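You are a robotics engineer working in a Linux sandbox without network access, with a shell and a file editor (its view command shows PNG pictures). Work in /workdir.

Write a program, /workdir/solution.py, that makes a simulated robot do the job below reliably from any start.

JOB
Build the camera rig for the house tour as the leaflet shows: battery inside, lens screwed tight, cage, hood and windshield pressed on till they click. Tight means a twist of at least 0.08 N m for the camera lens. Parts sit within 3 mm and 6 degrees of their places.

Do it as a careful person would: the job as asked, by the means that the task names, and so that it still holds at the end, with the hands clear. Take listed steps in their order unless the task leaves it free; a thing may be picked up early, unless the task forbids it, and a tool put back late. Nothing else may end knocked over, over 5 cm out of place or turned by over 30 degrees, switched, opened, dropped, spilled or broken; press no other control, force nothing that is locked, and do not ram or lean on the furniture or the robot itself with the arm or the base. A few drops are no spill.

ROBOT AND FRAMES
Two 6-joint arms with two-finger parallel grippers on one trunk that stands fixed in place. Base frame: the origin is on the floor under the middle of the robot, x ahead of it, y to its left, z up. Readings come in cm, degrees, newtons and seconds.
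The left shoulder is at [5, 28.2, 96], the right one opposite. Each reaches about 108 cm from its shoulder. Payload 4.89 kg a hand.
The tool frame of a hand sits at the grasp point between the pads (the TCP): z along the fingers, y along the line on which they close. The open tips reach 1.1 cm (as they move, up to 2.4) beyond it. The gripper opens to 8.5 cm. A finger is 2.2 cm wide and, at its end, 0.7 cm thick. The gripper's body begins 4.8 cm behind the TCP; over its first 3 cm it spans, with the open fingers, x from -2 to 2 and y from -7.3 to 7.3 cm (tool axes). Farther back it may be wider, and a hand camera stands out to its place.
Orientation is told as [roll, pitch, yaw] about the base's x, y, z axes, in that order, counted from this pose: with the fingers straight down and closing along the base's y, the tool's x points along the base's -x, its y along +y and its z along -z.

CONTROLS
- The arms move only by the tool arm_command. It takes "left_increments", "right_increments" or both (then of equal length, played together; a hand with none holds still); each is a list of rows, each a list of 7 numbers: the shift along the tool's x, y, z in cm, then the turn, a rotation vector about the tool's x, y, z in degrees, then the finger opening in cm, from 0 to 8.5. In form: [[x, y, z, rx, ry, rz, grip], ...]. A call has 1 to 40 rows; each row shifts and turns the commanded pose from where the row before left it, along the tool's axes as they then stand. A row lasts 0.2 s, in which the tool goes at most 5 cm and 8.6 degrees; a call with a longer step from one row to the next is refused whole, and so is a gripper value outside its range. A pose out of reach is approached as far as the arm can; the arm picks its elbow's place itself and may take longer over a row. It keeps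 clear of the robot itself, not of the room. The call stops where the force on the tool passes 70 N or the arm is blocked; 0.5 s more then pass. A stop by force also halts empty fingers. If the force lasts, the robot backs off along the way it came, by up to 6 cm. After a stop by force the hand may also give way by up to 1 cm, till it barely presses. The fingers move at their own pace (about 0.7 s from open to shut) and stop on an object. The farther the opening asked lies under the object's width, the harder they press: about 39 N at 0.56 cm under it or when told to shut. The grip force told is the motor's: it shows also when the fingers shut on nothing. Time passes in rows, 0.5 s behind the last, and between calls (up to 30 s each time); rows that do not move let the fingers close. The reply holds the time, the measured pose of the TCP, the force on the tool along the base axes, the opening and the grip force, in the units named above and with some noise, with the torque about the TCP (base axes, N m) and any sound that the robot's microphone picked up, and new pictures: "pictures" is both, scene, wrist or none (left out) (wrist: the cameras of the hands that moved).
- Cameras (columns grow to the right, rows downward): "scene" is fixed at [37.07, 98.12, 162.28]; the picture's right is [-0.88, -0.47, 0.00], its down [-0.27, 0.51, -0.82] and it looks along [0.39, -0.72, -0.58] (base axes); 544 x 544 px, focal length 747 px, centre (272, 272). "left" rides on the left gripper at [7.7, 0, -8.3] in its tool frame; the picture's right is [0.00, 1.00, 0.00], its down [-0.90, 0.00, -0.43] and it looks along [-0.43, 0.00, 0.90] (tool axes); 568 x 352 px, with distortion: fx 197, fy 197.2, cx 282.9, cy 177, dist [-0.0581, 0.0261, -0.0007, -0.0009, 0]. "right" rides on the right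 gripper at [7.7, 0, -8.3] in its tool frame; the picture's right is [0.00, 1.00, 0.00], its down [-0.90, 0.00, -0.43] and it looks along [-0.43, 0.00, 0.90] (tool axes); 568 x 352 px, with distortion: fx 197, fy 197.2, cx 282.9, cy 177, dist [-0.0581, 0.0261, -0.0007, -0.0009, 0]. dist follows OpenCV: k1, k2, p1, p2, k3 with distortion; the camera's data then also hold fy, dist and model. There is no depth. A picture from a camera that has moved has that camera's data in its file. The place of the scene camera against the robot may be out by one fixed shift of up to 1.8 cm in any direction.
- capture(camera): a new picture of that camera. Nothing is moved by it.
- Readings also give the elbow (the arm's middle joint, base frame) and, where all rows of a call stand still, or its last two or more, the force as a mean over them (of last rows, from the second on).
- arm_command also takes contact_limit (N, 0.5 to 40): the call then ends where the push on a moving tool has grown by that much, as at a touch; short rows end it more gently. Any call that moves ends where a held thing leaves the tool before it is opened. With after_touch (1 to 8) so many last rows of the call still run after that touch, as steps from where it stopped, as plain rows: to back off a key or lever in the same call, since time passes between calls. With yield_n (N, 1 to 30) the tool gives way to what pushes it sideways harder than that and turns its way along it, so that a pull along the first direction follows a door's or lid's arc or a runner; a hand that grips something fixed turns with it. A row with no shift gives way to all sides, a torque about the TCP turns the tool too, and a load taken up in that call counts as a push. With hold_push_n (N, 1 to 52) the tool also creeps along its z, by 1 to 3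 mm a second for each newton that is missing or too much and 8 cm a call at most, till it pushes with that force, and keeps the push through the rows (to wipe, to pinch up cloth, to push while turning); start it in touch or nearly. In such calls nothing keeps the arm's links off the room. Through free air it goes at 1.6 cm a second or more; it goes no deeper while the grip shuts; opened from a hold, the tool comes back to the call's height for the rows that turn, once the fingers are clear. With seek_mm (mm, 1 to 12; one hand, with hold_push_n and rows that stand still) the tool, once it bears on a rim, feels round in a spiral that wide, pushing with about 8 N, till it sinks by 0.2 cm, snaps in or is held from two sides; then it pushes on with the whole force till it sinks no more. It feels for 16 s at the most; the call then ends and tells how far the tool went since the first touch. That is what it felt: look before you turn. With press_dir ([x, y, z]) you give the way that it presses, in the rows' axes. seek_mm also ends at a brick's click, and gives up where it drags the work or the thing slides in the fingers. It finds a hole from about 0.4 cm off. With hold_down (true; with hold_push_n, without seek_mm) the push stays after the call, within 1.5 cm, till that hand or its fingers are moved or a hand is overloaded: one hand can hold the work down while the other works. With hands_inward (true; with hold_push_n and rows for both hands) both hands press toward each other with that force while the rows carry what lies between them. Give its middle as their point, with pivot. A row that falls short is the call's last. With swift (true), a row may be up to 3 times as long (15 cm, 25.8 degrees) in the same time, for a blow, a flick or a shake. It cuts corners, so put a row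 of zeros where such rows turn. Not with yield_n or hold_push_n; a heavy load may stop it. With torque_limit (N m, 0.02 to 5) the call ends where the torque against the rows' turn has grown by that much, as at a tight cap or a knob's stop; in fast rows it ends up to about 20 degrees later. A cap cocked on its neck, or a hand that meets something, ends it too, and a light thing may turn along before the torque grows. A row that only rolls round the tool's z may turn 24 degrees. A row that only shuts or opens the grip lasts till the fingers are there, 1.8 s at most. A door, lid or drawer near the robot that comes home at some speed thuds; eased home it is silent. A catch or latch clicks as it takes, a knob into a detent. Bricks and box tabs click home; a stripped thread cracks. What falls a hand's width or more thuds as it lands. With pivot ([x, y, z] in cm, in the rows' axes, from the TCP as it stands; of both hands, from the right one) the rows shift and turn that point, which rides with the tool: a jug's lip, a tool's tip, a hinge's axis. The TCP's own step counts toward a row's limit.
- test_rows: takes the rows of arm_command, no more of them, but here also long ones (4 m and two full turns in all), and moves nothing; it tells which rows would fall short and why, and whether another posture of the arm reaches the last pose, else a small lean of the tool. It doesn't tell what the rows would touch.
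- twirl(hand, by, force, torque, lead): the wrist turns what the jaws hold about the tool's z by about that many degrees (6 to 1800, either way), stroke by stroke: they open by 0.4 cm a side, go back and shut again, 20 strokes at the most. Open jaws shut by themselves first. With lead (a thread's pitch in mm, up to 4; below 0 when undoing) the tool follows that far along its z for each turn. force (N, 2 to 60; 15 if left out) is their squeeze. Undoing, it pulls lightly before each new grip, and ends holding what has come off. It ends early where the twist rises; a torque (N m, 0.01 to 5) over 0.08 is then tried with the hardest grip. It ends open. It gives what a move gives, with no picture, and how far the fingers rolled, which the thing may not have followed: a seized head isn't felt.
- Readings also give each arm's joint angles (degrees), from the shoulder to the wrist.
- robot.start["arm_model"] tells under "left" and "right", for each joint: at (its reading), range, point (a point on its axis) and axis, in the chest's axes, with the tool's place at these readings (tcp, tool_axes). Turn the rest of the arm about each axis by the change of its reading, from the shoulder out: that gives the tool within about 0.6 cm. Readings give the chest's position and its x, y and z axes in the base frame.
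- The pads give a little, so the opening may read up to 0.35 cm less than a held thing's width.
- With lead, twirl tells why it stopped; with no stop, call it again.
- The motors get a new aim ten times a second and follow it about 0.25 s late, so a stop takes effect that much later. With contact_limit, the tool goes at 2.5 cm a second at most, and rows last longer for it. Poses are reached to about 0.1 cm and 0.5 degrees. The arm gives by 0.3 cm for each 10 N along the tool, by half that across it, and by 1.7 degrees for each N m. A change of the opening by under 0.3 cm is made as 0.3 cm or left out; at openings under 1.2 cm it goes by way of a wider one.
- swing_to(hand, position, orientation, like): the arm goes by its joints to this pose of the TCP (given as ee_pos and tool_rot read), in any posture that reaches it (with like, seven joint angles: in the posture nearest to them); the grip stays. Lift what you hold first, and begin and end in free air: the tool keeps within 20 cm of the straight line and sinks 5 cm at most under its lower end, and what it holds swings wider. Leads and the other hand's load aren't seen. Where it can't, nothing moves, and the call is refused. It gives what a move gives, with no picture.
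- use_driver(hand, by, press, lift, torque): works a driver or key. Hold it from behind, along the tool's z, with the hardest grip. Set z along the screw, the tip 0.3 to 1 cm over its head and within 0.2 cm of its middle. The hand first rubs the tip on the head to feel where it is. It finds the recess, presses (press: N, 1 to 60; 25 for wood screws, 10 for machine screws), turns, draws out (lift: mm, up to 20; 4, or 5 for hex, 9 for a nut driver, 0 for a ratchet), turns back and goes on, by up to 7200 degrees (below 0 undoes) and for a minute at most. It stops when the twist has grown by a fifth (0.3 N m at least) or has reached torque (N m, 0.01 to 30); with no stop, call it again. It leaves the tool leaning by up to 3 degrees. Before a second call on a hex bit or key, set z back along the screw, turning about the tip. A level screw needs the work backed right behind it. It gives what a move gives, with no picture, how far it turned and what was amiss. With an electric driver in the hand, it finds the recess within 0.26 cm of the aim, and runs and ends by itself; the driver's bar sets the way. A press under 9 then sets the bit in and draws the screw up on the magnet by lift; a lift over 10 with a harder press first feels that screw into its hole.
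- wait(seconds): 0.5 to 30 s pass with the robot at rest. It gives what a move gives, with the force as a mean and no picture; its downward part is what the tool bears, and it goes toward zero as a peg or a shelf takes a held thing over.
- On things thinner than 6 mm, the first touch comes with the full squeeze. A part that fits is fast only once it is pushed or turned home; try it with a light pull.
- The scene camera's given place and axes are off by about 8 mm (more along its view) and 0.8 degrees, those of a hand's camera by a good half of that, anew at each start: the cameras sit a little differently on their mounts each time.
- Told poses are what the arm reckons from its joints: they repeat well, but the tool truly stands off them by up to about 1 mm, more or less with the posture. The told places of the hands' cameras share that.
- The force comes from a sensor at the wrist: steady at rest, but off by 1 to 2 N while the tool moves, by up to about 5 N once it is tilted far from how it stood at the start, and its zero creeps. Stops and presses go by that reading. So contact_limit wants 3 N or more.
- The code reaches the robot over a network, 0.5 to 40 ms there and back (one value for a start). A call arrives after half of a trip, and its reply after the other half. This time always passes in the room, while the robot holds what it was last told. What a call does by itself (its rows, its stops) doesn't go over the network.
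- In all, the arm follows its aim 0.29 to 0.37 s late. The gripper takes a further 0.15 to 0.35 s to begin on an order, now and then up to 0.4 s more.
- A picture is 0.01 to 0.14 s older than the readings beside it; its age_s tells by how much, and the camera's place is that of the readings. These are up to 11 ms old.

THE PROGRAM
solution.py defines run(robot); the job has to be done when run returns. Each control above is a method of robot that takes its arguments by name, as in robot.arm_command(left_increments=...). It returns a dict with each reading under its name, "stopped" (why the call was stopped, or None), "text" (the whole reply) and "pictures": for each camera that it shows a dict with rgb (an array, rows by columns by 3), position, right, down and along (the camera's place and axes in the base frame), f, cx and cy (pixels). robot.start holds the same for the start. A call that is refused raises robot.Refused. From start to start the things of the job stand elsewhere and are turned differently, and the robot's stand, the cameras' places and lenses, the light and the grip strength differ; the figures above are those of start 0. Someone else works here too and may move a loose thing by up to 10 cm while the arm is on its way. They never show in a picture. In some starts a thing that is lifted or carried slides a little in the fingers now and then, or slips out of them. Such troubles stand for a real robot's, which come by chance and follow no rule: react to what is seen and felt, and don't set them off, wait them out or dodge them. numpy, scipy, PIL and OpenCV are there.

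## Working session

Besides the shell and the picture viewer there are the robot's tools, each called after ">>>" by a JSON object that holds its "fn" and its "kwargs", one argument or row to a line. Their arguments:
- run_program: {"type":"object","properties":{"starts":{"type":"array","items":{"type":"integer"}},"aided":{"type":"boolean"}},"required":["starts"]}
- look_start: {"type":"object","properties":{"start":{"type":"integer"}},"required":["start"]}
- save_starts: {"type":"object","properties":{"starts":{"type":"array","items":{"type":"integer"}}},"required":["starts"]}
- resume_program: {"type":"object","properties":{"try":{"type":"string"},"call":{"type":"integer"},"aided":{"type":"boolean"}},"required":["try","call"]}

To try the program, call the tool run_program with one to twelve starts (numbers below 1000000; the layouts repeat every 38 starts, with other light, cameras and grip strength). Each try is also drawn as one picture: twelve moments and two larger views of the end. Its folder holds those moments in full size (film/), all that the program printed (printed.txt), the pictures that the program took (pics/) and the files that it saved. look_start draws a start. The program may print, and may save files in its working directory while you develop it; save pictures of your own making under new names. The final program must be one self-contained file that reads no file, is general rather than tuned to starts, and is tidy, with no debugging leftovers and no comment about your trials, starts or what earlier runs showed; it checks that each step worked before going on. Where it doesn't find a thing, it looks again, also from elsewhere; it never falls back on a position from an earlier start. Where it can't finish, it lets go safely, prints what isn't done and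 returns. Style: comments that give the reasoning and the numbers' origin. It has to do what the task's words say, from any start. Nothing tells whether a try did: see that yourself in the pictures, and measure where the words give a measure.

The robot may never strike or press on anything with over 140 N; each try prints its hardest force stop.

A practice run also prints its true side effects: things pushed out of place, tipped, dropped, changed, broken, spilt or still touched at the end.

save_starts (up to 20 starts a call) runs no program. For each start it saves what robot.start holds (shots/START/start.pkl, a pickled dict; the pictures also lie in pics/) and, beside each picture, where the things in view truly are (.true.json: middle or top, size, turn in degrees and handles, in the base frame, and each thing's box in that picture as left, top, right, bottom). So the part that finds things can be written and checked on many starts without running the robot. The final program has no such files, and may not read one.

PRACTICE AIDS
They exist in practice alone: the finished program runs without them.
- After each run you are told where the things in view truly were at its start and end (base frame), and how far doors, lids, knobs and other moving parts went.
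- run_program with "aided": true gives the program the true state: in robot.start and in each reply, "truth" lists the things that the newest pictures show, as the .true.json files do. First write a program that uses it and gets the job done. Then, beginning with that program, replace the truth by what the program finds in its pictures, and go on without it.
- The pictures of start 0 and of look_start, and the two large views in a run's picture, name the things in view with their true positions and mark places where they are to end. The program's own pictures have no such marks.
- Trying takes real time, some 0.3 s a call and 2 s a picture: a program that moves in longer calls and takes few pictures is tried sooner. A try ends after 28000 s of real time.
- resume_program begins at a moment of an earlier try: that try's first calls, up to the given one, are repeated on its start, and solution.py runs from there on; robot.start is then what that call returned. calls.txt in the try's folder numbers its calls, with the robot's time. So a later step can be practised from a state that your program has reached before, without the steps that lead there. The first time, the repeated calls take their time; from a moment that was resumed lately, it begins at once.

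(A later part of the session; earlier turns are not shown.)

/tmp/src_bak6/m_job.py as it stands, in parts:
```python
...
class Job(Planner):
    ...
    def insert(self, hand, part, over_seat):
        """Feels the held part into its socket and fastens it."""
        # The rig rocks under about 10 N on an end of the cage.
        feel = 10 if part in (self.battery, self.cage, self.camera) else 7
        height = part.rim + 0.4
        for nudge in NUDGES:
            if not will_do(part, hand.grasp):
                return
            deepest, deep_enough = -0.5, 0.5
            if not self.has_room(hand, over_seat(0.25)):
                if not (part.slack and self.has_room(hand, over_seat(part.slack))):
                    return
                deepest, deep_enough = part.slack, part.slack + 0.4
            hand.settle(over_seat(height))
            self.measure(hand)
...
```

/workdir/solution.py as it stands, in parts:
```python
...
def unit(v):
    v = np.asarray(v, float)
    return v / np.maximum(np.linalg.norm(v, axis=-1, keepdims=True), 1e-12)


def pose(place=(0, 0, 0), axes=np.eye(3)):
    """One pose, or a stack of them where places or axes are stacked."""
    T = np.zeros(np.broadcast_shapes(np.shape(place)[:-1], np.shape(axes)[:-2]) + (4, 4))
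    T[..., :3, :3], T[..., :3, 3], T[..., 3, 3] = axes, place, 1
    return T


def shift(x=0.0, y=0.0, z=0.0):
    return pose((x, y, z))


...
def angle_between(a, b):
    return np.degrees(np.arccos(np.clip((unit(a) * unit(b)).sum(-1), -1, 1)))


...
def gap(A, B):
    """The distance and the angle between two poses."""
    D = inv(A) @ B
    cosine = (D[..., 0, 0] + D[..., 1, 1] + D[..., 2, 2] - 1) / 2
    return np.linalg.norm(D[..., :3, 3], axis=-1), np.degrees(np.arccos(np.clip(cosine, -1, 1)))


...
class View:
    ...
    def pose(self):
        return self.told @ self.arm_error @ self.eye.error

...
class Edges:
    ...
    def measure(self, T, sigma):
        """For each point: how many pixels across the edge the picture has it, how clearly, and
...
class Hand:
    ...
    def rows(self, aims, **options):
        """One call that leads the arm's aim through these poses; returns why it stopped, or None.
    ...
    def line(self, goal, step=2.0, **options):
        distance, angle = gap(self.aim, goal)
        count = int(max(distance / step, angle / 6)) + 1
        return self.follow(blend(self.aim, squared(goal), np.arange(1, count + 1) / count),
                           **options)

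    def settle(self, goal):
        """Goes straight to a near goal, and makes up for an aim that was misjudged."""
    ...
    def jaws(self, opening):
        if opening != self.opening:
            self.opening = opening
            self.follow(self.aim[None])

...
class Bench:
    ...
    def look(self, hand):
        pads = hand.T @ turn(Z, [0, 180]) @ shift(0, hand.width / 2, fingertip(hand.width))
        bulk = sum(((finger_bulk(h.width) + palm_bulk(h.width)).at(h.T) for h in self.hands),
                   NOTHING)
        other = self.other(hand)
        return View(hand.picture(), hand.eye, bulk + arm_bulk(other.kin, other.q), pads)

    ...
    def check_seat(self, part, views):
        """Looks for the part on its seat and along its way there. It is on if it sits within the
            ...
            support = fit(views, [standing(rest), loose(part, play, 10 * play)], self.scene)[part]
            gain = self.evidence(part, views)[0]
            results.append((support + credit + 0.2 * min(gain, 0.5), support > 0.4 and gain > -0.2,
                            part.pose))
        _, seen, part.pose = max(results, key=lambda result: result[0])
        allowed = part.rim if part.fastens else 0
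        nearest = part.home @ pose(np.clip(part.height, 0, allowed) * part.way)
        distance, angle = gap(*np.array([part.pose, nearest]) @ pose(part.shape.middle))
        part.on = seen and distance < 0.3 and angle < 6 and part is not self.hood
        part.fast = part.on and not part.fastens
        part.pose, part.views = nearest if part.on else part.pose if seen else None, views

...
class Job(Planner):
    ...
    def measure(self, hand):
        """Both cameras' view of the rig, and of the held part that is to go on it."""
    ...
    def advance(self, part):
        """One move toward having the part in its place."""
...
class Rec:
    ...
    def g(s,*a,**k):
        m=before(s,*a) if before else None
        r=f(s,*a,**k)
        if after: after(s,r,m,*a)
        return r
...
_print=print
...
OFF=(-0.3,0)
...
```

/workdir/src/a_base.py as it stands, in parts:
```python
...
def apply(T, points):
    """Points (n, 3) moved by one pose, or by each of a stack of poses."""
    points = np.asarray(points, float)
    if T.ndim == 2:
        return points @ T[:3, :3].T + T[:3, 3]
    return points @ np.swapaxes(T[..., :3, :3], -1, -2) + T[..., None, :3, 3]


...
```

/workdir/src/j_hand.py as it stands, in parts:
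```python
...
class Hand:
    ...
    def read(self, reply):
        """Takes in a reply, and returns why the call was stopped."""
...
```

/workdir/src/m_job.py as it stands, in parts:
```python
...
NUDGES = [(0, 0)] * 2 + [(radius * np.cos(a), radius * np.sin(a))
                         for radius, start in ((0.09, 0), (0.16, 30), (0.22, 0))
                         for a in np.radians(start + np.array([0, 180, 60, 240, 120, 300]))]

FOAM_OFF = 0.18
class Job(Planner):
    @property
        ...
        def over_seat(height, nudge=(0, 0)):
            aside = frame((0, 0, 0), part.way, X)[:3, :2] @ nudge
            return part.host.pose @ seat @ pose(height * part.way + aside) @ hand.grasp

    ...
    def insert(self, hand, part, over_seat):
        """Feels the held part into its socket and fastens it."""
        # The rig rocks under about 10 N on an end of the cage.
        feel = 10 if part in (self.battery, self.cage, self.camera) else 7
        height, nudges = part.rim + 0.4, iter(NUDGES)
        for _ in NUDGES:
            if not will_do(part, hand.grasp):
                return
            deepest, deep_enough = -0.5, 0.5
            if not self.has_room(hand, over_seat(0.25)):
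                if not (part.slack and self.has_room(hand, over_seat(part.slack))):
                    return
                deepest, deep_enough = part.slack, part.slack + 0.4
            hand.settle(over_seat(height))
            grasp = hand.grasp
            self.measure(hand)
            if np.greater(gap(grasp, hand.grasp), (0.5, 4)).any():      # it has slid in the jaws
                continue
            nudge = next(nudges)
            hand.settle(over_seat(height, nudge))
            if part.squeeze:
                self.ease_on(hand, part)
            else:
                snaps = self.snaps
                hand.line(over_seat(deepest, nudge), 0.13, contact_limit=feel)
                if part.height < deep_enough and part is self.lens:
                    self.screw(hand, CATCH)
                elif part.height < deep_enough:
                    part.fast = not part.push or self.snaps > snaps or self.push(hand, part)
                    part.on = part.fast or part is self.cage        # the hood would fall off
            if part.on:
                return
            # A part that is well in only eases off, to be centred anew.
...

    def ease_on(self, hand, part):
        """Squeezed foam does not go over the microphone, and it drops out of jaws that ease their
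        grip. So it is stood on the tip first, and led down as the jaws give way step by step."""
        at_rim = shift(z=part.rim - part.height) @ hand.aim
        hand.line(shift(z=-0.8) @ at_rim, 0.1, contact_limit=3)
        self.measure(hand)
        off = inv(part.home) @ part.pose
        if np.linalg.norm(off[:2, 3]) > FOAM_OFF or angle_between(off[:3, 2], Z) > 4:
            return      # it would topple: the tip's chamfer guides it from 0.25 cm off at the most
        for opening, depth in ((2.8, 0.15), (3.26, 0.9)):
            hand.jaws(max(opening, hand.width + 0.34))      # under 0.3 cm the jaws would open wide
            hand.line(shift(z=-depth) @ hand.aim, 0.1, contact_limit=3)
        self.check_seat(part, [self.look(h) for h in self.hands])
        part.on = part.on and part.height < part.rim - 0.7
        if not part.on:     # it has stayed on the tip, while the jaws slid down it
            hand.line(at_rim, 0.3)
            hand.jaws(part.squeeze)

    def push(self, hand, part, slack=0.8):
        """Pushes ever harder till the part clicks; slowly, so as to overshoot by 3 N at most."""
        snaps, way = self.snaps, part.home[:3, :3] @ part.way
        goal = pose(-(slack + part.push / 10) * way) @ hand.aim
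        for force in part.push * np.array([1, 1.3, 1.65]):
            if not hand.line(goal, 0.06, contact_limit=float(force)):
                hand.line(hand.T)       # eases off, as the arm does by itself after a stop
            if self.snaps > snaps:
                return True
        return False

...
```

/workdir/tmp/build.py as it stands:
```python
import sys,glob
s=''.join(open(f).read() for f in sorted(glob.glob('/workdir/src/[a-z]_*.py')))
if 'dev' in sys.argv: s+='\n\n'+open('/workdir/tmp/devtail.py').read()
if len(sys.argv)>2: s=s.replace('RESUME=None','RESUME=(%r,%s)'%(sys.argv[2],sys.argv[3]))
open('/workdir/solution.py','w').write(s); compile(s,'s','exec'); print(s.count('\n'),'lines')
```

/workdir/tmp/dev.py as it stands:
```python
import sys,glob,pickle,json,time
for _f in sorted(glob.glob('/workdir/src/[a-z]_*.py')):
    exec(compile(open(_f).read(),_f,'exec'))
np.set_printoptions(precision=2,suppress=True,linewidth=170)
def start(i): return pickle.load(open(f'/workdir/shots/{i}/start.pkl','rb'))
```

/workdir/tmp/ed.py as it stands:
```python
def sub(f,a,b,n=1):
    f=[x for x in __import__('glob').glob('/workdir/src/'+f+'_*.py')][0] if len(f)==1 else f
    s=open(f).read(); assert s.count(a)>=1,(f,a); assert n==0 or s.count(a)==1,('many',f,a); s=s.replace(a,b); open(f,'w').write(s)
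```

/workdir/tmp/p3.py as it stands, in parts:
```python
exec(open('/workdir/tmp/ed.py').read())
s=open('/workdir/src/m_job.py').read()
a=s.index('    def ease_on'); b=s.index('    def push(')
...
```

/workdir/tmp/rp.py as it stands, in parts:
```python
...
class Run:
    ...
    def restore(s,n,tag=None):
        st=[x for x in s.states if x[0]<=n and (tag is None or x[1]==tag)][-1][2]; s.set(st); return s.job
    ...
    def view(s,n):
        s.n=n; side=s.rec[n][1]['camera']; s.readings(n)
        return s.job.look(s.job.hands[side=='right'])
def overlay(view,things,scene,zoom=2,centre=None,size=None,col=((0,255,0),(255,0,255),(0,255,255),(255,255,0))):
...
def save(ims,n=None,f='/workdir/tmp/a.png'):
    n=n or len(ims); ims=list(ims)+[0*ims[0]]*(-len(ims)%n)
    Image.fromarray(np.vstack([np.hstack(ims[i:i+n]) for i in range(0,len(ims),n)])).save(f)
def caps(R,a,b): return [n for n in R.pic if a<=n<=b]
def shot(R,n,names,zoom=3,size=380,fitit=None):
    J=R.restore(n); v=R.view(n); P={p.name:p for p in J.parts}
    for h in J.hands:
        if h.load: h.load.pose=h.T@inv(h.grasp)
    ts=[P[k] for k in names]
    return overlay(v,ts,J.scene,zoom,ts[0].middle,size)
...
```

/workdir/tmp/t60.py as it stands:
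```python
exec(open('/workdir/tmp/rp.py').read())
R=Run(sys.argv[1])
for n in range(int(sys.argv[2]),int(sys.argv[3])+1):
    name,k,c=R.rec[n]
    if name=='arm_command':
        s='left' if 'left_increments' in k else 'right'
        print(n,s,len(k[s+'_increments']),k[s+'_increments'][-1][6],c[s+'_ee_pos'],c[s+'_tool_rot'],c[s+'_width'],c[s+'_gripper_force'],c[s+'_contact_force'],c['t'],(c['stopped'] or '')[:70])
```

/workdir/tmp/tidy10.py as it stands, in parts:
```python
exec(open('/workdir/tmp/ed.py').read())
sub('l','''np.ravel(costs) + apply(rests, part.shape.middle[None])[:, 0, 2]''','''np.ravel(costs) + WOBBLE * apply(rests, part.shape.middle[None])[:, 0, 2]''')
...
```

```bash
cd /workdir && for r in 070 073; do tail -n +4 runs/${r}_start164/log.txt | cut -c1-200 | head -16; python tmp/t60.py ${r}_start164 18 30 | cut -c1-150; done; python - <<'E'
import sys; sys.argv=['']
exec(open('/workdir/tmp/rp.py').read())
ims=[]
for nm in ('070_start164','073_start164'):
    R=Run(nm)
    for n in caps(R,21,29):
        ims.append(shot(R,n,['microphone'],zoom=2.5,size=380) if 0 else None)
        J=R.restore(n); v=R.view(n); P={p.name:p for p in J.parts}
        ims[-1]=overlay(v,[P['microphone']],J.scene,2.5,apply(P['microphone'].pose,8.5*Z),380)
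save(ims,4)
E
```

```text
11 plan windshield right held final 20s
15  load [-0.02  0.01  0.11  0.16 -0.42 -0.06] 0.84 host [ 0.01 -0.02 -0.08  0.   -0.    0.09] 0.80 rel [ 0.09 -0.07  7.06  0.1  -0.33  0.  ]
18  load [-0.01 -0.02  0.   -0.33  0.39  0.01] 0.76 host [ 0.01 -0.02 -0.07 -0.    0.    0.08] 0.82 rel [ 0.04 -0.08  4.32 -0.39  0.53  0.  ]
21    > arm_command r {'contact_limit': 3} [0.2, -0.1, 1.4] ['stopped in row 10 (right hand']
21   at [ 0.16  0.08  3.7  -0.14  0.1   0.  ]
23  load [-0.01 -0.   -0.01  0.09 -0.16 -0.05] 0.76 host [ 0.01 -0.04 -0.06  0.   -0.    0.12] 0.83 rel [ 0.14  0.09  3.68 -0.05 -0.07 -0.  ]
25   at [ 0.14  0.08  3.63 -0.13 -0.12  0.  ]
27    > arm_command r {'contact_limit': 3} [0.3, 0.2, 0.4] ['heard: thud']
27   at [ 0.15  0.06  2.53 -0.13 -0.12  0.  ]
29  UNSEATED windshield [ 0.04  0.   -0.01 -0.01 -0.03  0.  ] 0.22 g-2.7 [ 0.1   0.02  2.99  1.64 -0.16  0.  ] 0.46 g-2.6
32 !! Traceback (most recent call last):
  File "solution.py", line 2761, in run
    else: _run(Rec(robot))
          ~~~~^^^^^^^^^^^^
  File "solution.py", line 2776, in _run
    for _ in range(3): job.advance(W)
19 right 1 2.3 [77.75, 7.36, 97.98] [0.2, -14.4, 74.7] 2.43 2.5 [0.1, 0.3, 0.5] 925.2 
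20 right 1 2.3 [77.68, 7.5, 97.98] [0.2, -14.4, 74.7] 2.43 3.1 [0.1, 0.3, 0.4] 926.1 
21 right 13 2.3 [77.72, 7.54, 97.34] [0.3, -14.4, 74.7] 2.43 3.3 [0.2, -0.1, 1.4] 928.7 stopped in row 10 (right hand): the force on the tool changed 
24 right 1 2.8 [77.72, 7.55, 97.34] [0.2, -14.4, 74.7] 2.83 1.1 [0.2, 0.1, 0.6] 931.9 
25 right 2 2.8 [77.72, 7.54, 97.29] [0.2, -14.4, 74.7] 2.83 1.5 [0.1, 0.2, 2.4] 932.9 
26 right 1 3.26 [77.73, 7.53, 97.16] [0.2, -14.4, 74.7] 3.24 0.0 [0.2, 0.1, 0.5] 934.4 
27 right 9 3.26 [77.74, 7.53, 96.19] [0.2, -14.4, 74.7] 3.24 0.1 [0.3, 0.2, 0.4] 936.9 
30 right 5 3.26 [77.72, 7.53, 97.41] [0.2, -14.4, 74.7] 3.24 0.0 [0.2, 0.1, 0.1] 940.0 
10 plan windshield right held final 16s
14  load [-0.03 -0.03  0.13  0.03 -0.21 -0.03] 0.79 host [ 0.01 -0.02 -0.07  0.   -0.    0.12] 0.82 rel [ 0.05 -0.06  7.06 -0.21 -0.    0.  ]
17  load [-0.01  0.01  0.    0.24 -0.19 -0.1 ] 0.75 host [ 0.01 -0.03 -0.07 -0.    0.    0.09] 0.82 rel [ 0.05 -0.03  4.32  0.04 -0.2   0.  ]
20    > arm_command r {'contact_limit': 3} [0.3, 0.0, 1.0] ['stopped in row 10 (right hand']
20   at [-0.23 -0.15  3.71  0.04 -0.2   0.  ]
22  load [ 0.04 -0.    0.    0.03 -0.23 -0.02] 0.76 host [-0.02 -0.04 -0.06  0.   -0.01  0.08] 0.78 rel [-0.16 -0.12  3.7   0.06 -0.43 -0.  ]
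24   at [-0.16 -0.12  3.65  0.06 -0.43  0.  ]
26   at [-0.16 -0.15  2.6  -0.01 -0.12 -0.  ]
28  UNSEATED windshield [-0.01  0.05 -0.    0.03  0.02  0.  ] 0.19 g-1.5 [-0.14  0.    2.45  1.25  1.27  0.  ] 0.34 g-2.2
31 !! Traceback (most recent call last):
  File "solution.py", line 2761, in run
    else: _run(Rec(robot))
          ~~~~^^^^^^^^^^^^
  File "solution.py", line 2776, in _run
    for _ in range(3): job.advance(W)
                       ~~~~~~~~~~~^^^
18 right 1 2.3 [77.73, 7.46, 97.94] [0.0, -14.5, 74.5] 2.4 3.5 [0.4, 0.3, 0.5] 924.4 
19 right 1 2.3 [77.61, 7.14, 97.95] [0.0, -14.5, 74.5] 2.4 2.6 [0.1, 0.5, 0.5] 925.2 
20 right 13 2.3 [77.61, 7.18, 97.33] [0.0, -14.5, 74.5] 2.4 3.3 [0.3, 0.0, 1.0] 927.7 stopped in row 10 (right hand): the force on the tool changed by
23 right 1 2.8 [77.61, 7.18, 97.34] [0.0, -14.5, 74.5] 2.83 1.2 [0.4, 0.2, 0.7] 930.7 
24 right 2 2.8 [77.61, 7.18, 97.28] [0.0, -14.5, 74.5] 2.83 1.4 [0.1, 0.1, 2.3] 931.8 
25 right 1 3.26 [77.63, 7.18, 97.2] [0.1, -14.2, 74.5] 3.32 0.1 [0.3, 0.2, 0.5] 933.2 
26 right 10 3.26 [77.63, 7.17, 96.24] [0.1, -14.2, 74.5] 3.32 0.1 [0.0, 0.4, 0.6] 935.9 
29 right 5 3.26 [77.66, 7.17, 97.49] [0.1, -14.2, 74.5] 3.32 0.1 [0.4, 0.5, 0.0] 939.1 
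30 right 1 2.3 [77.66, 7.17, 97.49] [0.1, -14.2, 74.5] 2.32 0.1 [0.3, 0.4, 0.0] 940.4 
```

View /workdir/tmp/a.png

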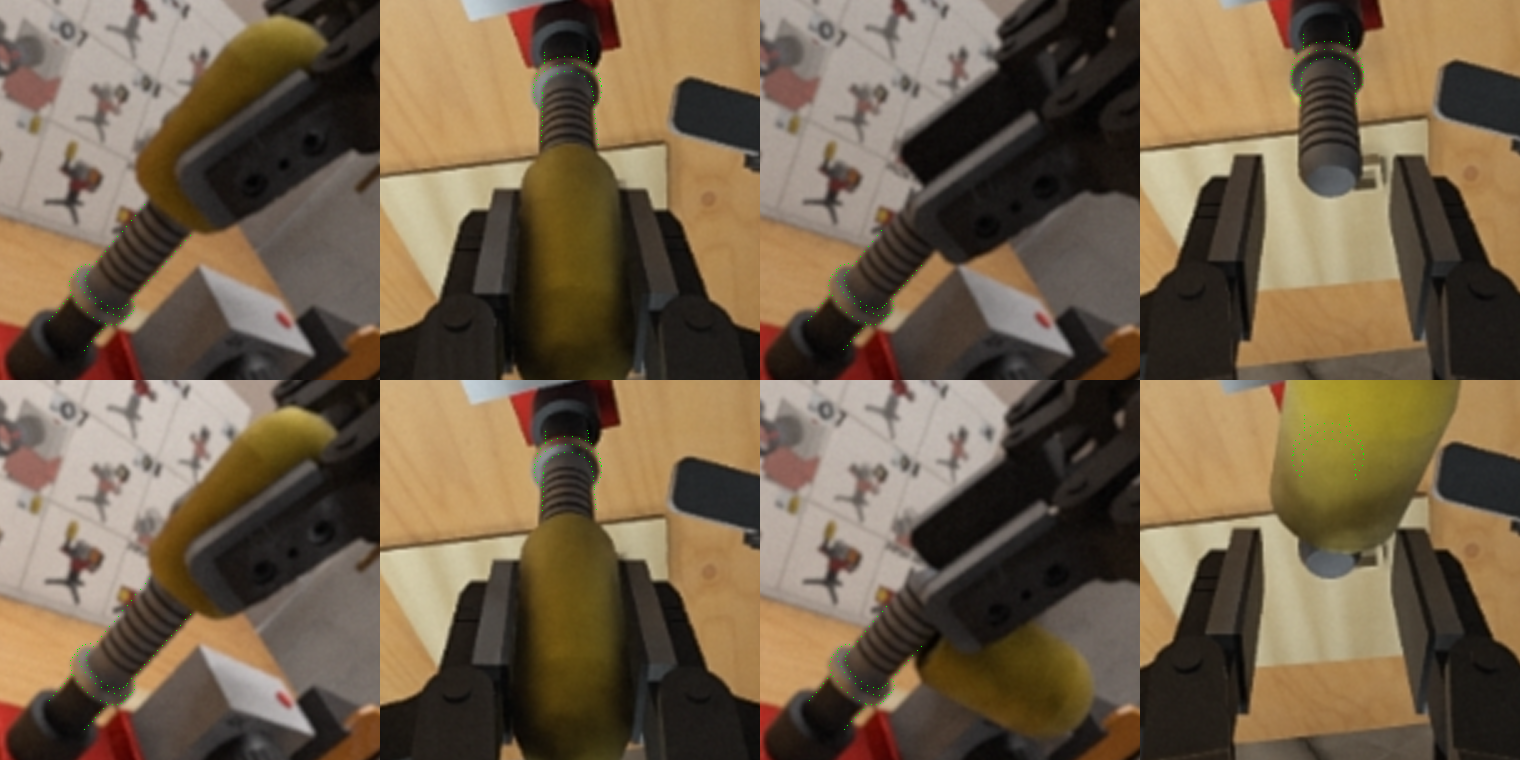

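```bash
cd /workdir && cat > tmp/exp_foam.py <<'E'
def _run(robot):
    job=Job(robot); W=job.parts[-1]
    def ease(s,hand,part):
        x=unit(np.cross(hand.T[:3,1],Z)); y=hand.T[:3,1]
        def rel(tag):
            d=(part.pose-part.home)[:3,3]; _print(tag,'x %.2f y %.2f z %.2f'%(d@x,d@y,d[2]),'tilt %.1f'%angle_between(part.pose[:3,2],Z),hand.width,hand.pinch,hand.borne,'THUD' if 'thud' in hand.text else '')
        hand.settle(pose(OFF[0]*x+OFF[1]*y)@hand.aim)
        at_rim = shift(z=part.rim - part.height) @ hand.aim
        hand.line(shift(z=-0.8) @ at_rim, 0.1, contact_limit=3)
        s.measure(hand); rel('touch')
        for opening, depth, wig in SEQ:
            hand.jaws(max(opening, hand.width + 0.31)); rel('open')
            if wig:
                n=len(wig); hand.rows(np.array([pose(w*x-depth*(i+1)/n*Z)@hand.aim for i,w in enumerate(wig)]))
            elif depth: hand.line(shift(z=-depth) @ hand.aim, 0.1, contact_limit=3)
            rel('down')
            if LOOK and opening<3.2: s.measure(hand); rel('seen')
        s.check_seat(part, [s.look(h) for h in s.hands])
        _print('RESULT',OFF,part.on,'%.2f'%part.height if part.pose is not None else None); hand.load=None
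        raise KeyError
    Job.ease_on=ease
    try:
        for _ in range(3): job.advance(W)
    except KeyError: pass
E
cat > tmp/xf.sh <<'E'
cd /workdir; python tmp/build.py dev 068_start164 347 >/dev/null; echo "OFF=($1,$2); SEQ=$3; LOOK=${4:-0}" >> solution.py; cat tmp/exp_foam.py >> solution.py
E
bash tmp/xf.sh 0.2 0 "[(2.75,0.15,0),(3.07,0.3,0),(3.4,0.5,0)]" 1
```

```text
(no output)
```

>>> {"fn": "resume_program", "kwargs": {
  "try": "068_start164",
  "call": 347
}}

```text
start 164: the program ran to its end; ended at 947 s after 35 calls; force stops 0; side effects: none; picture: runs/074_start164/film.png
truly, at the start (base frame, cm): tripod grip middle [78.3, 3.3, 79.0], turned 79.0 degrees; battery pack middle [99.1, 43.9, 77.9], turned 2.0 degrees; video camera middle [70.7, 32.7, 75.8], turned 2.0 degrees; video light middle [93.5, -12.5, 78.0], turned 59.0 degrees; light filter middle [77.4, -29.1, 77.4], turned -91.0 degrees; microphone middle [85.3, -33.6, 78.8], turned -162.0 degrees; camera cage middle [86.1, 33.0, 77.4], turned 67.0 degrees; camera lens middle [95.3, -19.1, 76.3], turned -169.0 degrees; lens hood middle [83.7, -17.1, 75.8], turned 63.0 degrees; foam windshield middle [101.3, -28.9, 76.9], turned 78.0 degrees; parts board middle [87.5, 36.7, 75.0], turned -96.0 degrees; parts board middle [84.7, -21.8, 75.2], turned -91.0 degrees
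truly, at the end (base frame, cm): tripod grip middle [79.7, 0.9, 79.0], turned -90.0 degrees; video camera middle [77.4, 0.9, 89.0], turned -90.0 degrees; video light middle [77.3, -6.0, 89.4], turned -90.0 degrees; light filter middle [76.3, -5.9, 91.4], turned -90.0 degrees; microphone middle [77.7, 7.6, 90.3], turned -80.0 degrees; camera cage middle [77.6, 0.9, 85.4], turned -90.0 degrees; camera lens middle [74.6, 0.9, 89.6], turned -90.0 degrees; lens hood middle [72.6, 1.0, 89.6], turned -90.0 degrees; foam windshield middle [82.0, 22.7, 75.8], turned 174.0 degrees; parts board middle [87.5, 36.7, 75.0], turned -96.0 degrees; parts board middle [84.7, -21.8, 75.2], turned -91.0 degrees; leaflet middle [114.8, -0.4, 87.3], turned -83.0 degrees
touch x 0.23 y 0.01 z 3.69 tilt 0.3 2.43 3.6 -1.1 
open x 0.23 y 0.00 z 3.69 tilt 0.2 2.83 1.2 -0.3 
down x 0.25 y -0.02 z 3.62 tilt 0.3 2.83 1.5 -2.2 
seen x 0.09 y -0.03 z 3.42 tilt 12.5 2.83 1.5 -2.2 
open x 0.10 y -0.01 z 3.27 tilt 12.6 3.13 0.0 -0.4 THUD
down x 0.09 y -0.02 z 3.00 tilt 12.6 3.13 0.1 -0.4 
seen x -0.33 y -0.02 z 3.65 tilt 14.0 3.13 0.1 -0.4 
open x -0.33 y -0.02 z 3.65 tilt 14.0 3.4 0.0 -0.7 
down x -0.31 y -0.03 z 3.18 tilt 14.1 3.4 0.1 -0.8 
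RESULT (0.2, 0) False None
calls 35 68s cpu 19s 206 MB
```

```bash
bash /workdir/tmp/xf.sh 0.2 0 "[(2.8,0.2,[.15,.3,.3,.15,0,-.15,-.3,-.3,-.15,0,.15,.15,0,-.15,-.15,0,0]),(3.26,0.9,0)]" 1
```

```text
(no output)
```

>>> {"fn": "resume_program", "kwargs": {
  "try": "068_start164",
  "call": 347
}}

```text
start 164: the program ran to its end; ended at 942 s after 31 calls; force stops 0; side effects: none; picture: runs/075_start164/film.png
truly, at the start (base frame, cm): tripod grip middle [78.3, 3.3, 79.0], turned 79.0 degrees; battery pack middle [99.1, 43.9, 77.9], turned 2.0 degrees; video camera middle [70.7, 32.7, 75.8], turned 2.0 degrees; video light middle [93.5, -12.5, 78.0], turned 59.0 degrees; light filter middle [77.4, -29.1, 77.4], turned -91.0 degrees; microphone middle [85.3, -33.6, 78.8], turned -162.0 degrees; camera cage middle [86.1, 33.0, 77.4], turned 67.0 degrees; camera lens middle [95.3, -19.1, 76.3], turned -169.0 degrees; lens hood middle [83.7, -17.1, 75.8], turned 63.0 degrees; foam windshield middle [101.3, -28.9, 76.9], turned 78.0 degrees; parts board middle [87.5, 36.7, 75.0], turned -96.0 degrees; parts board middle [84.7, -21.8, 75.2], turned -91.0 degrees
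truly, at the end (base frame, cm): tripod grip middle [79.7, 0.9, 79.0], turned -90.0 degrees; video camera middle [77.4, 0.9, 89.0], turned -90.0 degrees; video light middle [77.3, -6.0, 89.4], turned -90.0 degrees; light filter middle [76.3, -5.9, 91.4], turned -90.0 degrees; microphone middle [77.7, 7.7, 90.3], turned -81.0 degrees; camera cage middle [77.6, 0.9, 85.4], turned -90.0 degrees; camera lens middle [74.6, 0.9, 89.6], turned -90.0 degrees; lens hood middle [72.6, 1.0, 89.6], turned -90.0 degrees; foam windshield middle [80.3, 18.5, 75.7], turned 161.0 degrees; parts board middle [87.5, 36.7, 75.0], turned -96.0 degrees; parts board middle [84.7, -21.8, 75.2], turned -91.0 degrees; leaflet middle [114.8, -0.4, 87.3], turned -83.0 degrees
touch x 0.28 y -0.14 z 3.89 tilt 0.3 2.4 3.5 -1.2 
open x 0.28 y -0.15 z 3.89 tilt 0.3 2.83 1.6 -0.5 
down x 0.24 y -0.10 z 3.77 tilt 0.3 2.83 1.1 -0.9 
seen x -0.07 y -0.05 z 3.51 tilt 8.5 2.83 1.1 -0.9 
open x -0.04 y -0.04 z 3.50 tilt 8.4 3.32 0.1 -0.4 THUD
down x 0.03 y -0.05 z 2.53 tilt 8.4 3.32 0.0 -0.6 
RESULT (0.2, 0) False None
calls 31 62s cpu 14s 208 MB
```

```bash
bash /workdir/tmp/xf.sh 0.0 0 "[(3.05,0.9,0),(3.4,0.3,0)]" 1
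```

```text
(no output)
```

>>> {"fn": "resume_program", "kwargs": {
  "try": "068_start164",
  "call": 347
}}

```text
start 164: the program ran to its end; ended at 939 s after 30 calls; force stops 0; side effects: none; picture: runs/076_start164/film.png
truly, at the start (base frame, cm): tripod grip middle [78.3, 3.3, 79.0], turned 79.0 degrees; battery pack middle [99.1, 43.9, 77.9], turned 2.0 degrees; video camera middle [70.7, 32.7, 75.8], turned 2.0 degrees; video light middle [93.5, -12.5, 78.0], turned 59.0 degrees; light filter middle [77.4, -29.1, 77.4], turned -91.0 degrees; microphone middle [85.3, -33.6, 78.8], turned -162.0 degrees; camera cage middle [86.1, 33.0, 77.4], turned 67.0 degrees; camera lens middle [95.3, -19.1, 76.3], turned -169.0 degrees; lens hood middle [83.7, -17.1, 75.8], turned 63.0 degrees; foam windshield middle [101.3, -28.9, 76.9], turned 78.0 degrees; parts board middle [87.5, 36.7, 75.0], turned -96.0 degrees; parts board middle [84.7, -21.8, 75.2], turned -91.0 degrees
truly, at the end (base frame, cm): tripod grip middle [79.7, 0.9, 79.0], turned -90.0 degrees; video camera middle [77.4, 0.9, 89.0], turned -90.0 degrees; video light middle [77.3, -6.0, 89.4], turned -90.0 degrees; light filter middle [76.3, -5.9, 91.4], turned -90.0 degrees; microphone middle [77.7, 7.6, 90.3], turned -80.0 degrees; camera cage middle [77.6, 0.9, 85.4], turned -90.0 degrees; camera lens middle [74.6, 0.9, 89.6], turned -90.0 degrees; lens hood middle [72.6, 1.0, 89.6], turned -90.0 degrees; foam windshield middle [77.7, 7.6, 93.4], turned 137.0 degrees; parts board middle [87.5, 36.7, 75.0], turned -96.0 degrees; parts board middle [84.7, -21.8, 75.2], turned -91.0 degrees; leaflet middle [114.8, -0.4, 87.3], turned -83.0 degrees
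touch x 0.06 y -0.01 z 3.63 tilt 0.3 2.43 3.5 -1.8 
open x 0.06 y -0.01 z 3.63 tilt 0.3 3.13 1.1 -0.6 
down x 0.03 y 0.01 z 2.73 tilt 0.4 3.08 0.4 -1.5 
seen x 0.02 y 0.01 z 3.18 tilt 3.7 3.08 0.4 -1.5 
open x 0.02 y 0.00 z 3.16 tilt 3.7 3.4 0.1 -0.9 
down x 0.02 y -0.01 z 2.86 tilt 3.7 3.4 0.1 -0.6 
RESULT (0.0, 0) True 0.01
calls 30 75s cpu 14s 207 MB
```

```bash
bash /workdir/tmp/xf.sh 0.0 0 "[(2.8,0.25,0),(3.26,0.9,0)]" 1
```

```text
(no output)
```

>>> {"fn": "resume_program", "kwargs": {
  "try": "068_start164",
  "call": 347
}}

```text
start 164: the program ran to its end; ended at 938 s after 30 calls; force stops 0; side effects: rig shield is still touched; picture: runs/077_start164/film.png
truly, at the start (base frame, cm): tripod grip middle [78.3, 3.3, 79.0], turned 79.0 degrees; battery pack middle [99.1, 43.9, 77.9], turned 2.0 degrees; video camera middle [70.7, 32.7, 75.8], turned 2.0 degrees; video light middle [93.5, -12.5, 78.0], turned 59.0 degrees; light filter middle [77.4, -29.1, 77.4], turned -91.0 degrees; microphone middle [85.3, -33.6, 78.8], turned -162.0 degrees; camera cage middle [86.1, 33.0, 77.4], turned 67.0 degrees; camera lens middle [95.3, -19.1, 76.3], turned -169.0 degrees; lens hood middle [83.7, -17.1, 75.8], turned 63.0 degrees; foam windshield middle [101.3, -28.9, 76.9], turned 78.0 degrees; parts board middle [87.5, 36.7, 75.0], turned -96.0 degrees; parts board middle [84.7, -21.8, 75.2], turned -91.0 degrees
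truly, at the end (base frame, cm): tripod grip middle [79.7, 0.9, 79.0], turned -90.0 degrees; video camera middle [77.4, 0.9, 89.0], turned -90.0 degrees; video light middle [77.3, -6.0, 89.4], turned -90.0 degrees; light filter middle [76.3, -5.9, 91.4], turned -90.0 degrees; microphone middle [77.7, 7.7, 90.3], turned -81.0 degrees; camera cage middle [77.6, 0.9, 85.4], turned -90.0 degrees; camera lens middle [74.6, 0.9, 89.6], turned -90.0 degrees; lens hood middle [72.6, 1.0, 89.6], turned -90.0 degrees; foam windshield middle [77.8, 7.8, 95.0], turned 145.0 degrees; parts board middle [87.5, 36.7, 75.0], turned -96.0 degrees; parts board middle [84.7, -21.8, 75.2], turned -91.0 degrees; leaflet middle [114.8, -0.4, 87.3], turned -83.0 degrees
touch x 0.08 y -0.00 z 3.63 tilt 0.4 2.43 3.0 -1.5 
open x 0.08 y -0.00 z 3.65 tilt 0.4 2.83 1.4 -1.1 
down x 0.08 y -0.01 z 3.42 tilt 0.4 2.83 1.3 -2.5 
seen x 0.06 y -0.01 z 3.47 tilt 1.7 2.83 1.3 -2.5 
open x 0.07 y -0.00 z 3.37 tilt 1.7 3.24 0.5 -0.5 
down x 0.04 y 0.01 z 2.50 tilt 1.7 3.24 0.2 -0.6 
RESULT (0.0, 0) True 1.69
calls 30 68s cpu 13s 206 MB
```

```bash
bash /workdir/tmp/xf.sh 0.09 0 "[(2.8,0.25,0),(3.26,0.9,0)]" 1
```

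```text
(no output)
```

>>> {"fn": "resume_program", "kwargs": {
  "try": "068_start164",
  "call": 347
}}

```text
start 164: the program ran to its end; ended at 942 s after 30 calls; force stops 0; side effects: rig shield is still touched; picture: runs/078_start164/film.png
truly, at the start (base frame, cm): tripod grip middle [78.3, 3.3, 79.0], turned 79.0 degrees; battery pack middle [99.1, 43.9, 77.9], turned 2.0 degrees; video camera middle [70.7, 32.7, 75.8], turned 2.0 degrees; video light middle [93.5, -12.5, 78.0], turned 59.0 degrees; light filter middle [77.4, -29.1, 77.4], turned -91.0 degrees; microphone middle [85.3, -33.6, 78.8], turned -162.0 degrees; camera cage middle [86.1, 33.0, 77.4], turned 67.0 degrees; camera lens middle [95.3, -19.1, 76.3], turned -169.0 degrees; lens hood middle [83.7, -17.1, 75.8], turned 63.0 degrees; foam windshield middle [101.3, -28.9, 76.9], turned 78.0 degrees; parts board middle [87.5, 36.7, 75.0], turned -96.0 degrees; parts board middle [84.7, -21.8, 75.2], turned -91.0 degrees
truly, at the end (base frame, cm): tripod grip middle [79.7, 0.9, 79.0], turned -90.0 degrees; video camera middle [77.4, 0.9, 89.0], turned -90.0 degrees; video light middle [77.3, -6.0, 89.4], turned -90.0 degrees; light filter middle [76.3, -5.9, 91.4], turned -90.0 degrees; microphone middle [77.7, 7.6, 90.3], turned -80.0 degrees; camera cage middle [77.6, 0.9, 85.4], turned -90.0 degrees; camera lens middle [74.6, 0.9, 89.6], turned -90.0 degrees; lens hood middle [72.6, 1.0, 89.6], turned -90.0 degrees; foam windshield middle [78.1, 9.2, 96.0], turned 147.0 degrees; parts board middle [87.5, 36.7, 75.0], turned -96.0 degrees; parts board middle [84.7, -21.8, 75.2], turned -91.0 degrees; leaflet middle [114.8, -0.4, 87.3], turned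 -83.0 degrees
touch x 0.12 y 0.00 z 3.65 tilt 0.6 2.43 3.2 -1.1 
open x 0.12 y 0.00 z 3.65 tilt 0.6 2.83 1.2 -0.4 
down x 0.11 y -0.02 z 3.46 tilt 0.6 2.83 0.9 -1.8 
seen x 0.06 y -0.01 z 3.49 tilt 4.0 2.83 0.9 -1.8 
open x 0.06 y -0.02 z 3.46 tilt 4.0 3.24 0.8 -0.3 
down x 0.06 y -0.02 z 2.51 tilt 4.0 3.24 1.0 -1.3 
RESULT (0.09, 0) False None
calls 30 84s cpu 18s 207 MB
```

```bash
bash /workdir/tmp/xf.sh -0.14 0 "[(2.8,0.25,0),(3.26,0.9,0)]" 1
```

```text
(no output)
```

>>> {"fn": "resume_program", "kwargs": {
  "try": "068_start164",
  "call": 347
}}

```text
start 164: the program ran to its end; ended at 942 s after 30 calls; force stops 0; side effects: rig shield is still touched; picture: runs/079_start164/film.png
truly, at the start (base frame, cm): tripod grip middle [78.3, 3.3, 79.0], turned 79.0 degrees; battery pack middle [99.1, 43.9, 77.9], turned 2.0 degrees; video camera middle [70.7, 32.7, 75.8], turned 2.0 degrees; video light middle [93.5, -12.5, 78.0], turned 59.0 degrees; light filter middle [77.4, -29.1, 77.4], turned -91.0 degrees; microphone middle [85.3, -33.6, 78.8], turned -162.0 degrees; camera cage middle [86.1, 33.0, 77.4], turned 67.0 degrees; camera lens middle [95.3, -19.1, 76.3], turned -169.0 degrees; lens hood middle [83.7, -17.1, 75.8], turned 63.0 degrees; foam windshield middle [101.3, -28.9, 76.9], turned 78.0 degrees; parts board middle [87.5, 36.7, 75.0], turned -96.0 degrees; parts board middle [84.7, -21.8, 75.2], turned -91.0 degrees
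truly, at the end (base frame, cm): tripod grip middle [79.7, 0.9, 79.0], turned -90.0 degrees; video camera middle [77.4, 0.9, 89.0], turned -90.0 degrees; video light middle [77.3, -6.0, 89.4], turned -90.0 degrees; light filter middle [76.3, -5.9, 91.4], turned -90.0 degrees; microphone middle [77.7, 7.6, 90.3], turned -80.0 degrees; camera cage middle [77.6, 0.9, 85.4], turned -90.0 degrees; camera lens middle [74.6, 0.9, 89.6], turned -90.0 degrees; lens hood middle [72.6, 1.0, 89.6], turned -90.0 degrees; foam windshield middle [77.7, 7.6, 93.4], turned 151.0 degrees; parts board middle [87.5, 36.7, 75.0], turned -96.0 degrees; parts board middle [84.7, -21.8, 75.2], turned -91.0 degrees; leaflet middle [114.8, -0.4, 87.3], turned -83.0 degrees
touch x -0.10 y 0.02 z 3.66 tilt 0.4 2.4 3.7 -1.0 
open x -0.10 y 0.02 z 3.66 tilt 0.4 2.83 1.2 -0.1 
down x -0.11 y 0.01 z 3.47 tilt 0.4 2.83 1.3 -2.0 
seen x -0.08 y 0.02 z 3.49 tilt 1.4 2.83 1.3 -2.0 
open x -0.06 y 0.01 z 3.38 tilt 1.4 3.32 0.0 -0.6 
down x -0.08 y -0.02 z 2.52 tilt 1.4 3.32 0.2 -1.0 
RESULT (-0.14, 0) True 0.01
calls 30 92s cpu 18s 206 MB
```

```bash
bash /workdir/tmp/xf.sh -0.2 0 "[(2.8,0.25,0),(3.26,0.9,0)]" 1
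```

```text
(no output)
```

>>> {"fn": "resume_program", "kwargs": {
  "try": "068_start164",
  "call": 347
}}

```text
start 164: the program ran to its end; ended at 942 s after 30 calls; force stops 0; side effects: rig shield is still touched; picture: runs/080_start164/film.png
truly, at the start (base frame, cm): tripod grip middle [78.3, 3.3, 79.0], turned 79.0 degrees; battery pack middle [99.1, 43.9, 77.9], turned 2.0 degrees; video camera middle [70.7, 32.7, 75.8], turned 2.0 degrees; video light middle [93.5, -12.5, 78.0], turned 59.0 degrees; light filter middle [77.4, -29.1, 77.4], turned -91.0 degrees; microphone middle [85.3, -33.6, 78.8], turned -162.0 degrees; camera cage middle [86.1, 33.0, 77.4], turned 67.0 degrees; camera lens middle [95.3, -19.1, 76.3], turned -169.0 degrees; lens hood middle [83.7, -17.1, 75.8], turned 63.0 degrees; foam windshield middle [101.3, -28.9, 76.9], turned 78.0 degrees; parts board middle [87.5, 36.7, 75.0], turned -96.0 degrees; parts board middle [84.7, -21.8, 75.2], turned -91.0 degrees
truly, at the end (base frame, cm): tripod grip middle [79.7, 0.9, 79.0], turned -90.0 degrees; video camera middle [77.4, 0.9, 89.0], turned -90.0 degrees; video light middle [77.3, -6.0, 89.4], turned -90.0 degrees; light filter middle [76.3, -5.9, 91.4], turned -90.0 degrees; microphone middle [77.7, 7.6, 90.3], turned -80.0 degrees; camera cage middle [77.6, 0.9, 85.4], turned -90.0 degrees; camera lens middle [74.6, 0.9, 89.6], turned -90.0 degrees; lens hood middle [72.6, 1.0, 89.6], turned -90.0 degrees; foam windshield middle [77.7, 7.6, 93.4], turned 153.0 degrees; parts board middle [87.5, 36.7, 75.0], turned -96.0 degrees; parts board middle [84.7, -21.8, 75.2], turned -91.0 degrees; leaflet middle [114.8, -0.4, 87.3], turned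 -83.0 degrees
touch x -0.16 y -0.04 z 3.64 tilt 0.7 2.43 3.2 -1.1 
open x -0.15 y -0.04 z 3.65 tilt 0.7 2.83 1.0 -0.3 
down x -0.17 y -0.02 z 3.44 tilt 0.7 2.83 1.3 -1.5 
seen x -0.03 y -0.04 z 3.50 tilt 3.9 2.83 1.3 -1.5 
open x -0.02 y -0.03 z 3.49 tilt 3.9 3.32 0.0 -0.5 
down x -0.01 y -0.06 z 2.57 tilt 3.9 3.32 0.5 -0.7 
RESULT (-0.2, 0) True 0.01
calls 30 68s cpu 18s 207 MB
```

```bash
bash /workdir/tmp/xf.sh 0.13 0 "[(2.8,0.25,0),(3.26,0.9,0)]" 1
```

```text
(no output)
```

>>> {"fn": "resume_program", "kwargs": {
  "try": "068_start164",
  "call": 347
}}

```text
start 164: the program ran to its end; ended at 943 s after 31 calls; force stops 0; side effects: none; picture: runs/081_start164/film.png
truly, at the start (base frame, cm): tripod grip middle [78.3, 3.3, 79.0], turned 79.0 degrees; battery pack middle [99.1, 43.9, 77.9], turned 2.0 degrees; video camera middle [70.7, 32.7, 75.8], turned 2.0 degrees; video light middle [93.5, -12.5, 78.0], turned 59.0 degrees; light filter middle [77.4, -29.1, 77.4], turned -91.0 degrees; microphone middle [85.3, -33.6, 78.8], turned -162.0 degrees; camera cage middle [86.1, 33.0, 77.4], turned 67.0 degrees; camera lens middle [95.3, -19.1, 76.3], turned -169.0 degrees; lens hood middle [83.7, -17.1, 75.8], turned 63.0 degrees; foam windshield middle [101.3, -28.9, 76.9], turned 78.0 degrees; parts board middle [87.5, 36.7, 75.0], turned -96.0 degrees; parts board middle [84.7, -21.8, 75.2], turned -91.0 degrees
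truly, at the end (base frame, cm): tripod grip middle [79.7, 0.9, 79.0], turned -90.0 degrees; video camera middle [77.4, 0.9, 89.0], turned -90.0 degrees; video light middle [77.3, -6.0, 89.4], turned -90.0 degrees; light filter middle [76.3, -5.9, 91.4], turned -90.0 degrees; microphone middle [77.7, 7.6, 90.3], turned -80.0 degrees; camera cage middle [77.6, 0.9, 85.4], turned -90.0 degrees; camera lens middle [74.6, 0.9, 89.6], turned -90.0 degrees; lens hood middle [72.6, 1.0, 89.6], turned -90.0 degrees; foam windshield middle [79.9, 18.9, 75.7], turned 171.0 degrees; parts board middle [87.5, 36.7, 75.0], turned -96.0 degrees; parts board middle [84.7, -21.8, 75.2], turned -91.0 degrees; leaflet middle [114.8, -0.4, 87.3], turned -83.0 degrees
touch x 0.19 y 0.01 z 3.68 tilt 0.3 2.4 2.6 -1.0 
open x 0.20 y 0.00 z 3.70 tilt 0.3 2.83 1.2 -0.8 
down x 0.21 y 0.01 z 3.48 tilt 0.3 2.83 1.6 -2.4 
seen x 0.01 y -0.02 z 3.48 tilt 12.1 2.83 1.6 -2.4 
open x 0.01 y -0.02 z 3.45 tilt 12.1 3.32 0.1 -0.5 THUD
down x 0.02 y 0.00 z 2.52 tilt 12.1 3.32 0.2 -0.7 
RESULT (0.13, 0) False None
calls 31 64s cpu 17s 207 MB
```

```bash
cd /workdir && cat > /tmp/e4.py <<'E'
exec(open('/workdir/tmp/ed.py').read())
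sub('m','''FOAM_OFF = 0.18
''','')
sub('m','''        height, nudges = part.rim + 0.4, iter(NUDGES)
        for _ in NUDGES:
''','''        height = part.rim + 0.4
        for nudge in NUDGES:
''')
sub('m','''            if np.greater(gap(grasp, hand.grasp), (0.5, 4)).any():      # it has slid in the jaws
                continue
            nudge = next(nudges)
            hand.settle(over_seat(height, nudge))
            if part.squeeze:
                self.ease_on(hand, part)
            else:
                snaps = self.snaps
''','''            if gap(grasp, hand.grasp)[1] > 15:      # too far to be made up for so near the rig
                return
            if part.squeeze:
                hand.settle(over_seat(height))
                self.ease_on(hand, part)
            else:
                hand.settle(over_seat(height, nudge))
                snaps = self.snaps
''')
s=open('/workdir/src/m_job.py').read()
a=s.index('    def ease_on('); b=s.index('    def push(')
s=s[:a]+'''    def ease_on(self, hand, part):
        """Squeezed foam does not go over the microphone, and it drops out of jaws that ease their
        grip. So it is stood on the tip first, and led down as the jaws give way in two steps.
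        If it is over 1.3 mm off, the first step tilts it, and the second would let it topple."""

        def give_way(opening, depth):
            hand.jaws(max(opening, hand.width + 0.34))      # under 0.3 cm the jaws would open wide
            hand.line(shift(z=-depth) @ hand.aim, 0.1, contact_limit=3)

        at_rim, grasp = shift(z=part.rim - part.height) @ hand.aim, hand.grasp
        hand.line(shift(z=-0.8) @ at_rim, 0.1, contact_limit=3)
        try:
            give_way(2.8, 0.3)
            self.measure(hand)
            if angle_between(grasp[2, :3], hand.grasp[2, :3]) < 3:
                give_way(3.26, 0.9)
                self.check_seat(part, [self.look(h) for h in self.hands])
                part.on = part.on and part.height < part.rim - 0.7
        finally:
            if not part.on:
                hand.line(at_rim, 0.3)
                hand.jaws(part.squeeze)

'''+s[b:]
open('/workdir/src/m_job.py','w').write(s)
sub('k','''        part.on = seen and distance < 0.3 and angle < 6 and part is not self.hood
''','''        scale = 2.5 if part.squeeze else 1      # the foam leans on the tip till it is pressed home
        part.on = seen and distance < 0.3 * scale and angle < 6 * scale and part is not self.hood
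''')
E
python /tmp/e4.py; awk 'length>100' src/*.py
cat > tmp/exp_foam.py <<'E'
def _run(robot):
    job=Job(robot); W=job.parts[-1]; f=Job.ease_on; offs=iter(OFF)
    def ease(s,hand,part):
        x=unit(np.cross(hand.T[:3,1],Z)); o=next(offs,0)
        hand.settle(pose(o*x)@hand.aim); g=hand.grasp
        f(s,hand,part)
        _print('TRIAL',o,part.on,'tilt %.1f'%angle_between(g[2,:3],hand.grasp[2,:3]),'%.2f'%part.height)
    Job.ease_on=ease
    for _ in range(8):
        if not W.fast: job.advance(W); _print('advance',W.on,W.fast)
E
cat > tmp/xf.sh <<'E'
cd /workdir; python tmp/build.py dev 068_start164 347 >/dev/null; echo "OFF=$1" >> solution.py; cat tmp/exp_foam.py >> solution.py
E
bash tmp/xf.sh "[0.2,-0.28,0.3,-0.35,0.14,0.12]"
```

```text
(no output)
```

>>> {"fn": "resume_program", "kwargs": {
  "try": "068_start164",
  "call": 347
}}

```text
start 164: the program ran to its end; ended at 1065 s after 125 calls; force stops 0; side effects: none; picture: runs/082_start164/film.png
truly, at the start (base frame, cm): tripod grip middle [78.3, 3.3, 79.0], turned 79.0 degrees; battery pack middle [99.1, 43.9, 77.9], turned 2.0 degrees; video camera middle [70.7, 32.7, 75.8], turned 2.0 degrees; video light middle [93.5, -12.5, 78.0], turned 59.0 degrees; light filter middle [77.4, -29.1, 77.4], turned -91.0 degrees; microphone middle [85.3, -33.6, 78.8], turned -162.0 degrees; camera cage middle [86.1, 33.0, 77.4], turned 67.0 degrees; camera lens middle [95.3, -19.1, 76.3], turned -169.0 degrees; lens hood middle [83.7, -17.1, 75.8], turned 63.0 degrees; foam windshield middle [101.3, -28.9, 76.9], turned 78.0 degrees; parts board middle [87.5, 36.7, 75.0], turned -96.0 degrees; parts board middle [84.7, -21.8, 75.2], turned -91.0 degrees
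truly, at the end (base frame, cm): tripod grip middle [79.7, 0.9, 79.0], turned -90.0 degrees; video camera middle [77.4, 0.9, 89.0], turned -90.0 degrees; video light middle [77.3, -6.0, 89.4], turned -90.0 degrees; light filter middle [76.3, -5.9, 91.4], turned -90.0 degrees; microphone middle [77.7, 7.6, 90.3], turned -81.0 degrees; camera cage middle [77.6, 0.9, 85.4], turned -90.0 degrees; camera lens middle [74.6, 0.9, 89.6], turned -90.0 degrees; lens hood middle [72.6, 1.0, 89.6], turned -90.0 degrees; foam windshield middle [77.7, 7.6, 93.3], turned 145.0 degrees; parts board middle [87.5, 36.7, 75.0], turned -96.0 degrees; parts board middle [84.7, -21.8, 75.2], turned -91.0 degrees; leaflet middle [114.8, -0.4, 87.3], turned -83.0 degrees
advance False False
TRIAL 0.2 False tilt 7.1 3.91
TRIAL -0.28 False tilt 3.6 3.82
TRIAL 0.3 False tilt 15.2 3.88
TRIAL -0.35 False tilt 15.6 3.80
TRIAL 0.14 False tilt 6.0 3.91
TRIAL 0.12 False tilt 6.6 3.94
TRIAL 0 True tilt 1.2 1.29
advance True False
advance True True
calls 125 206s cpu 43s 206 MB
```

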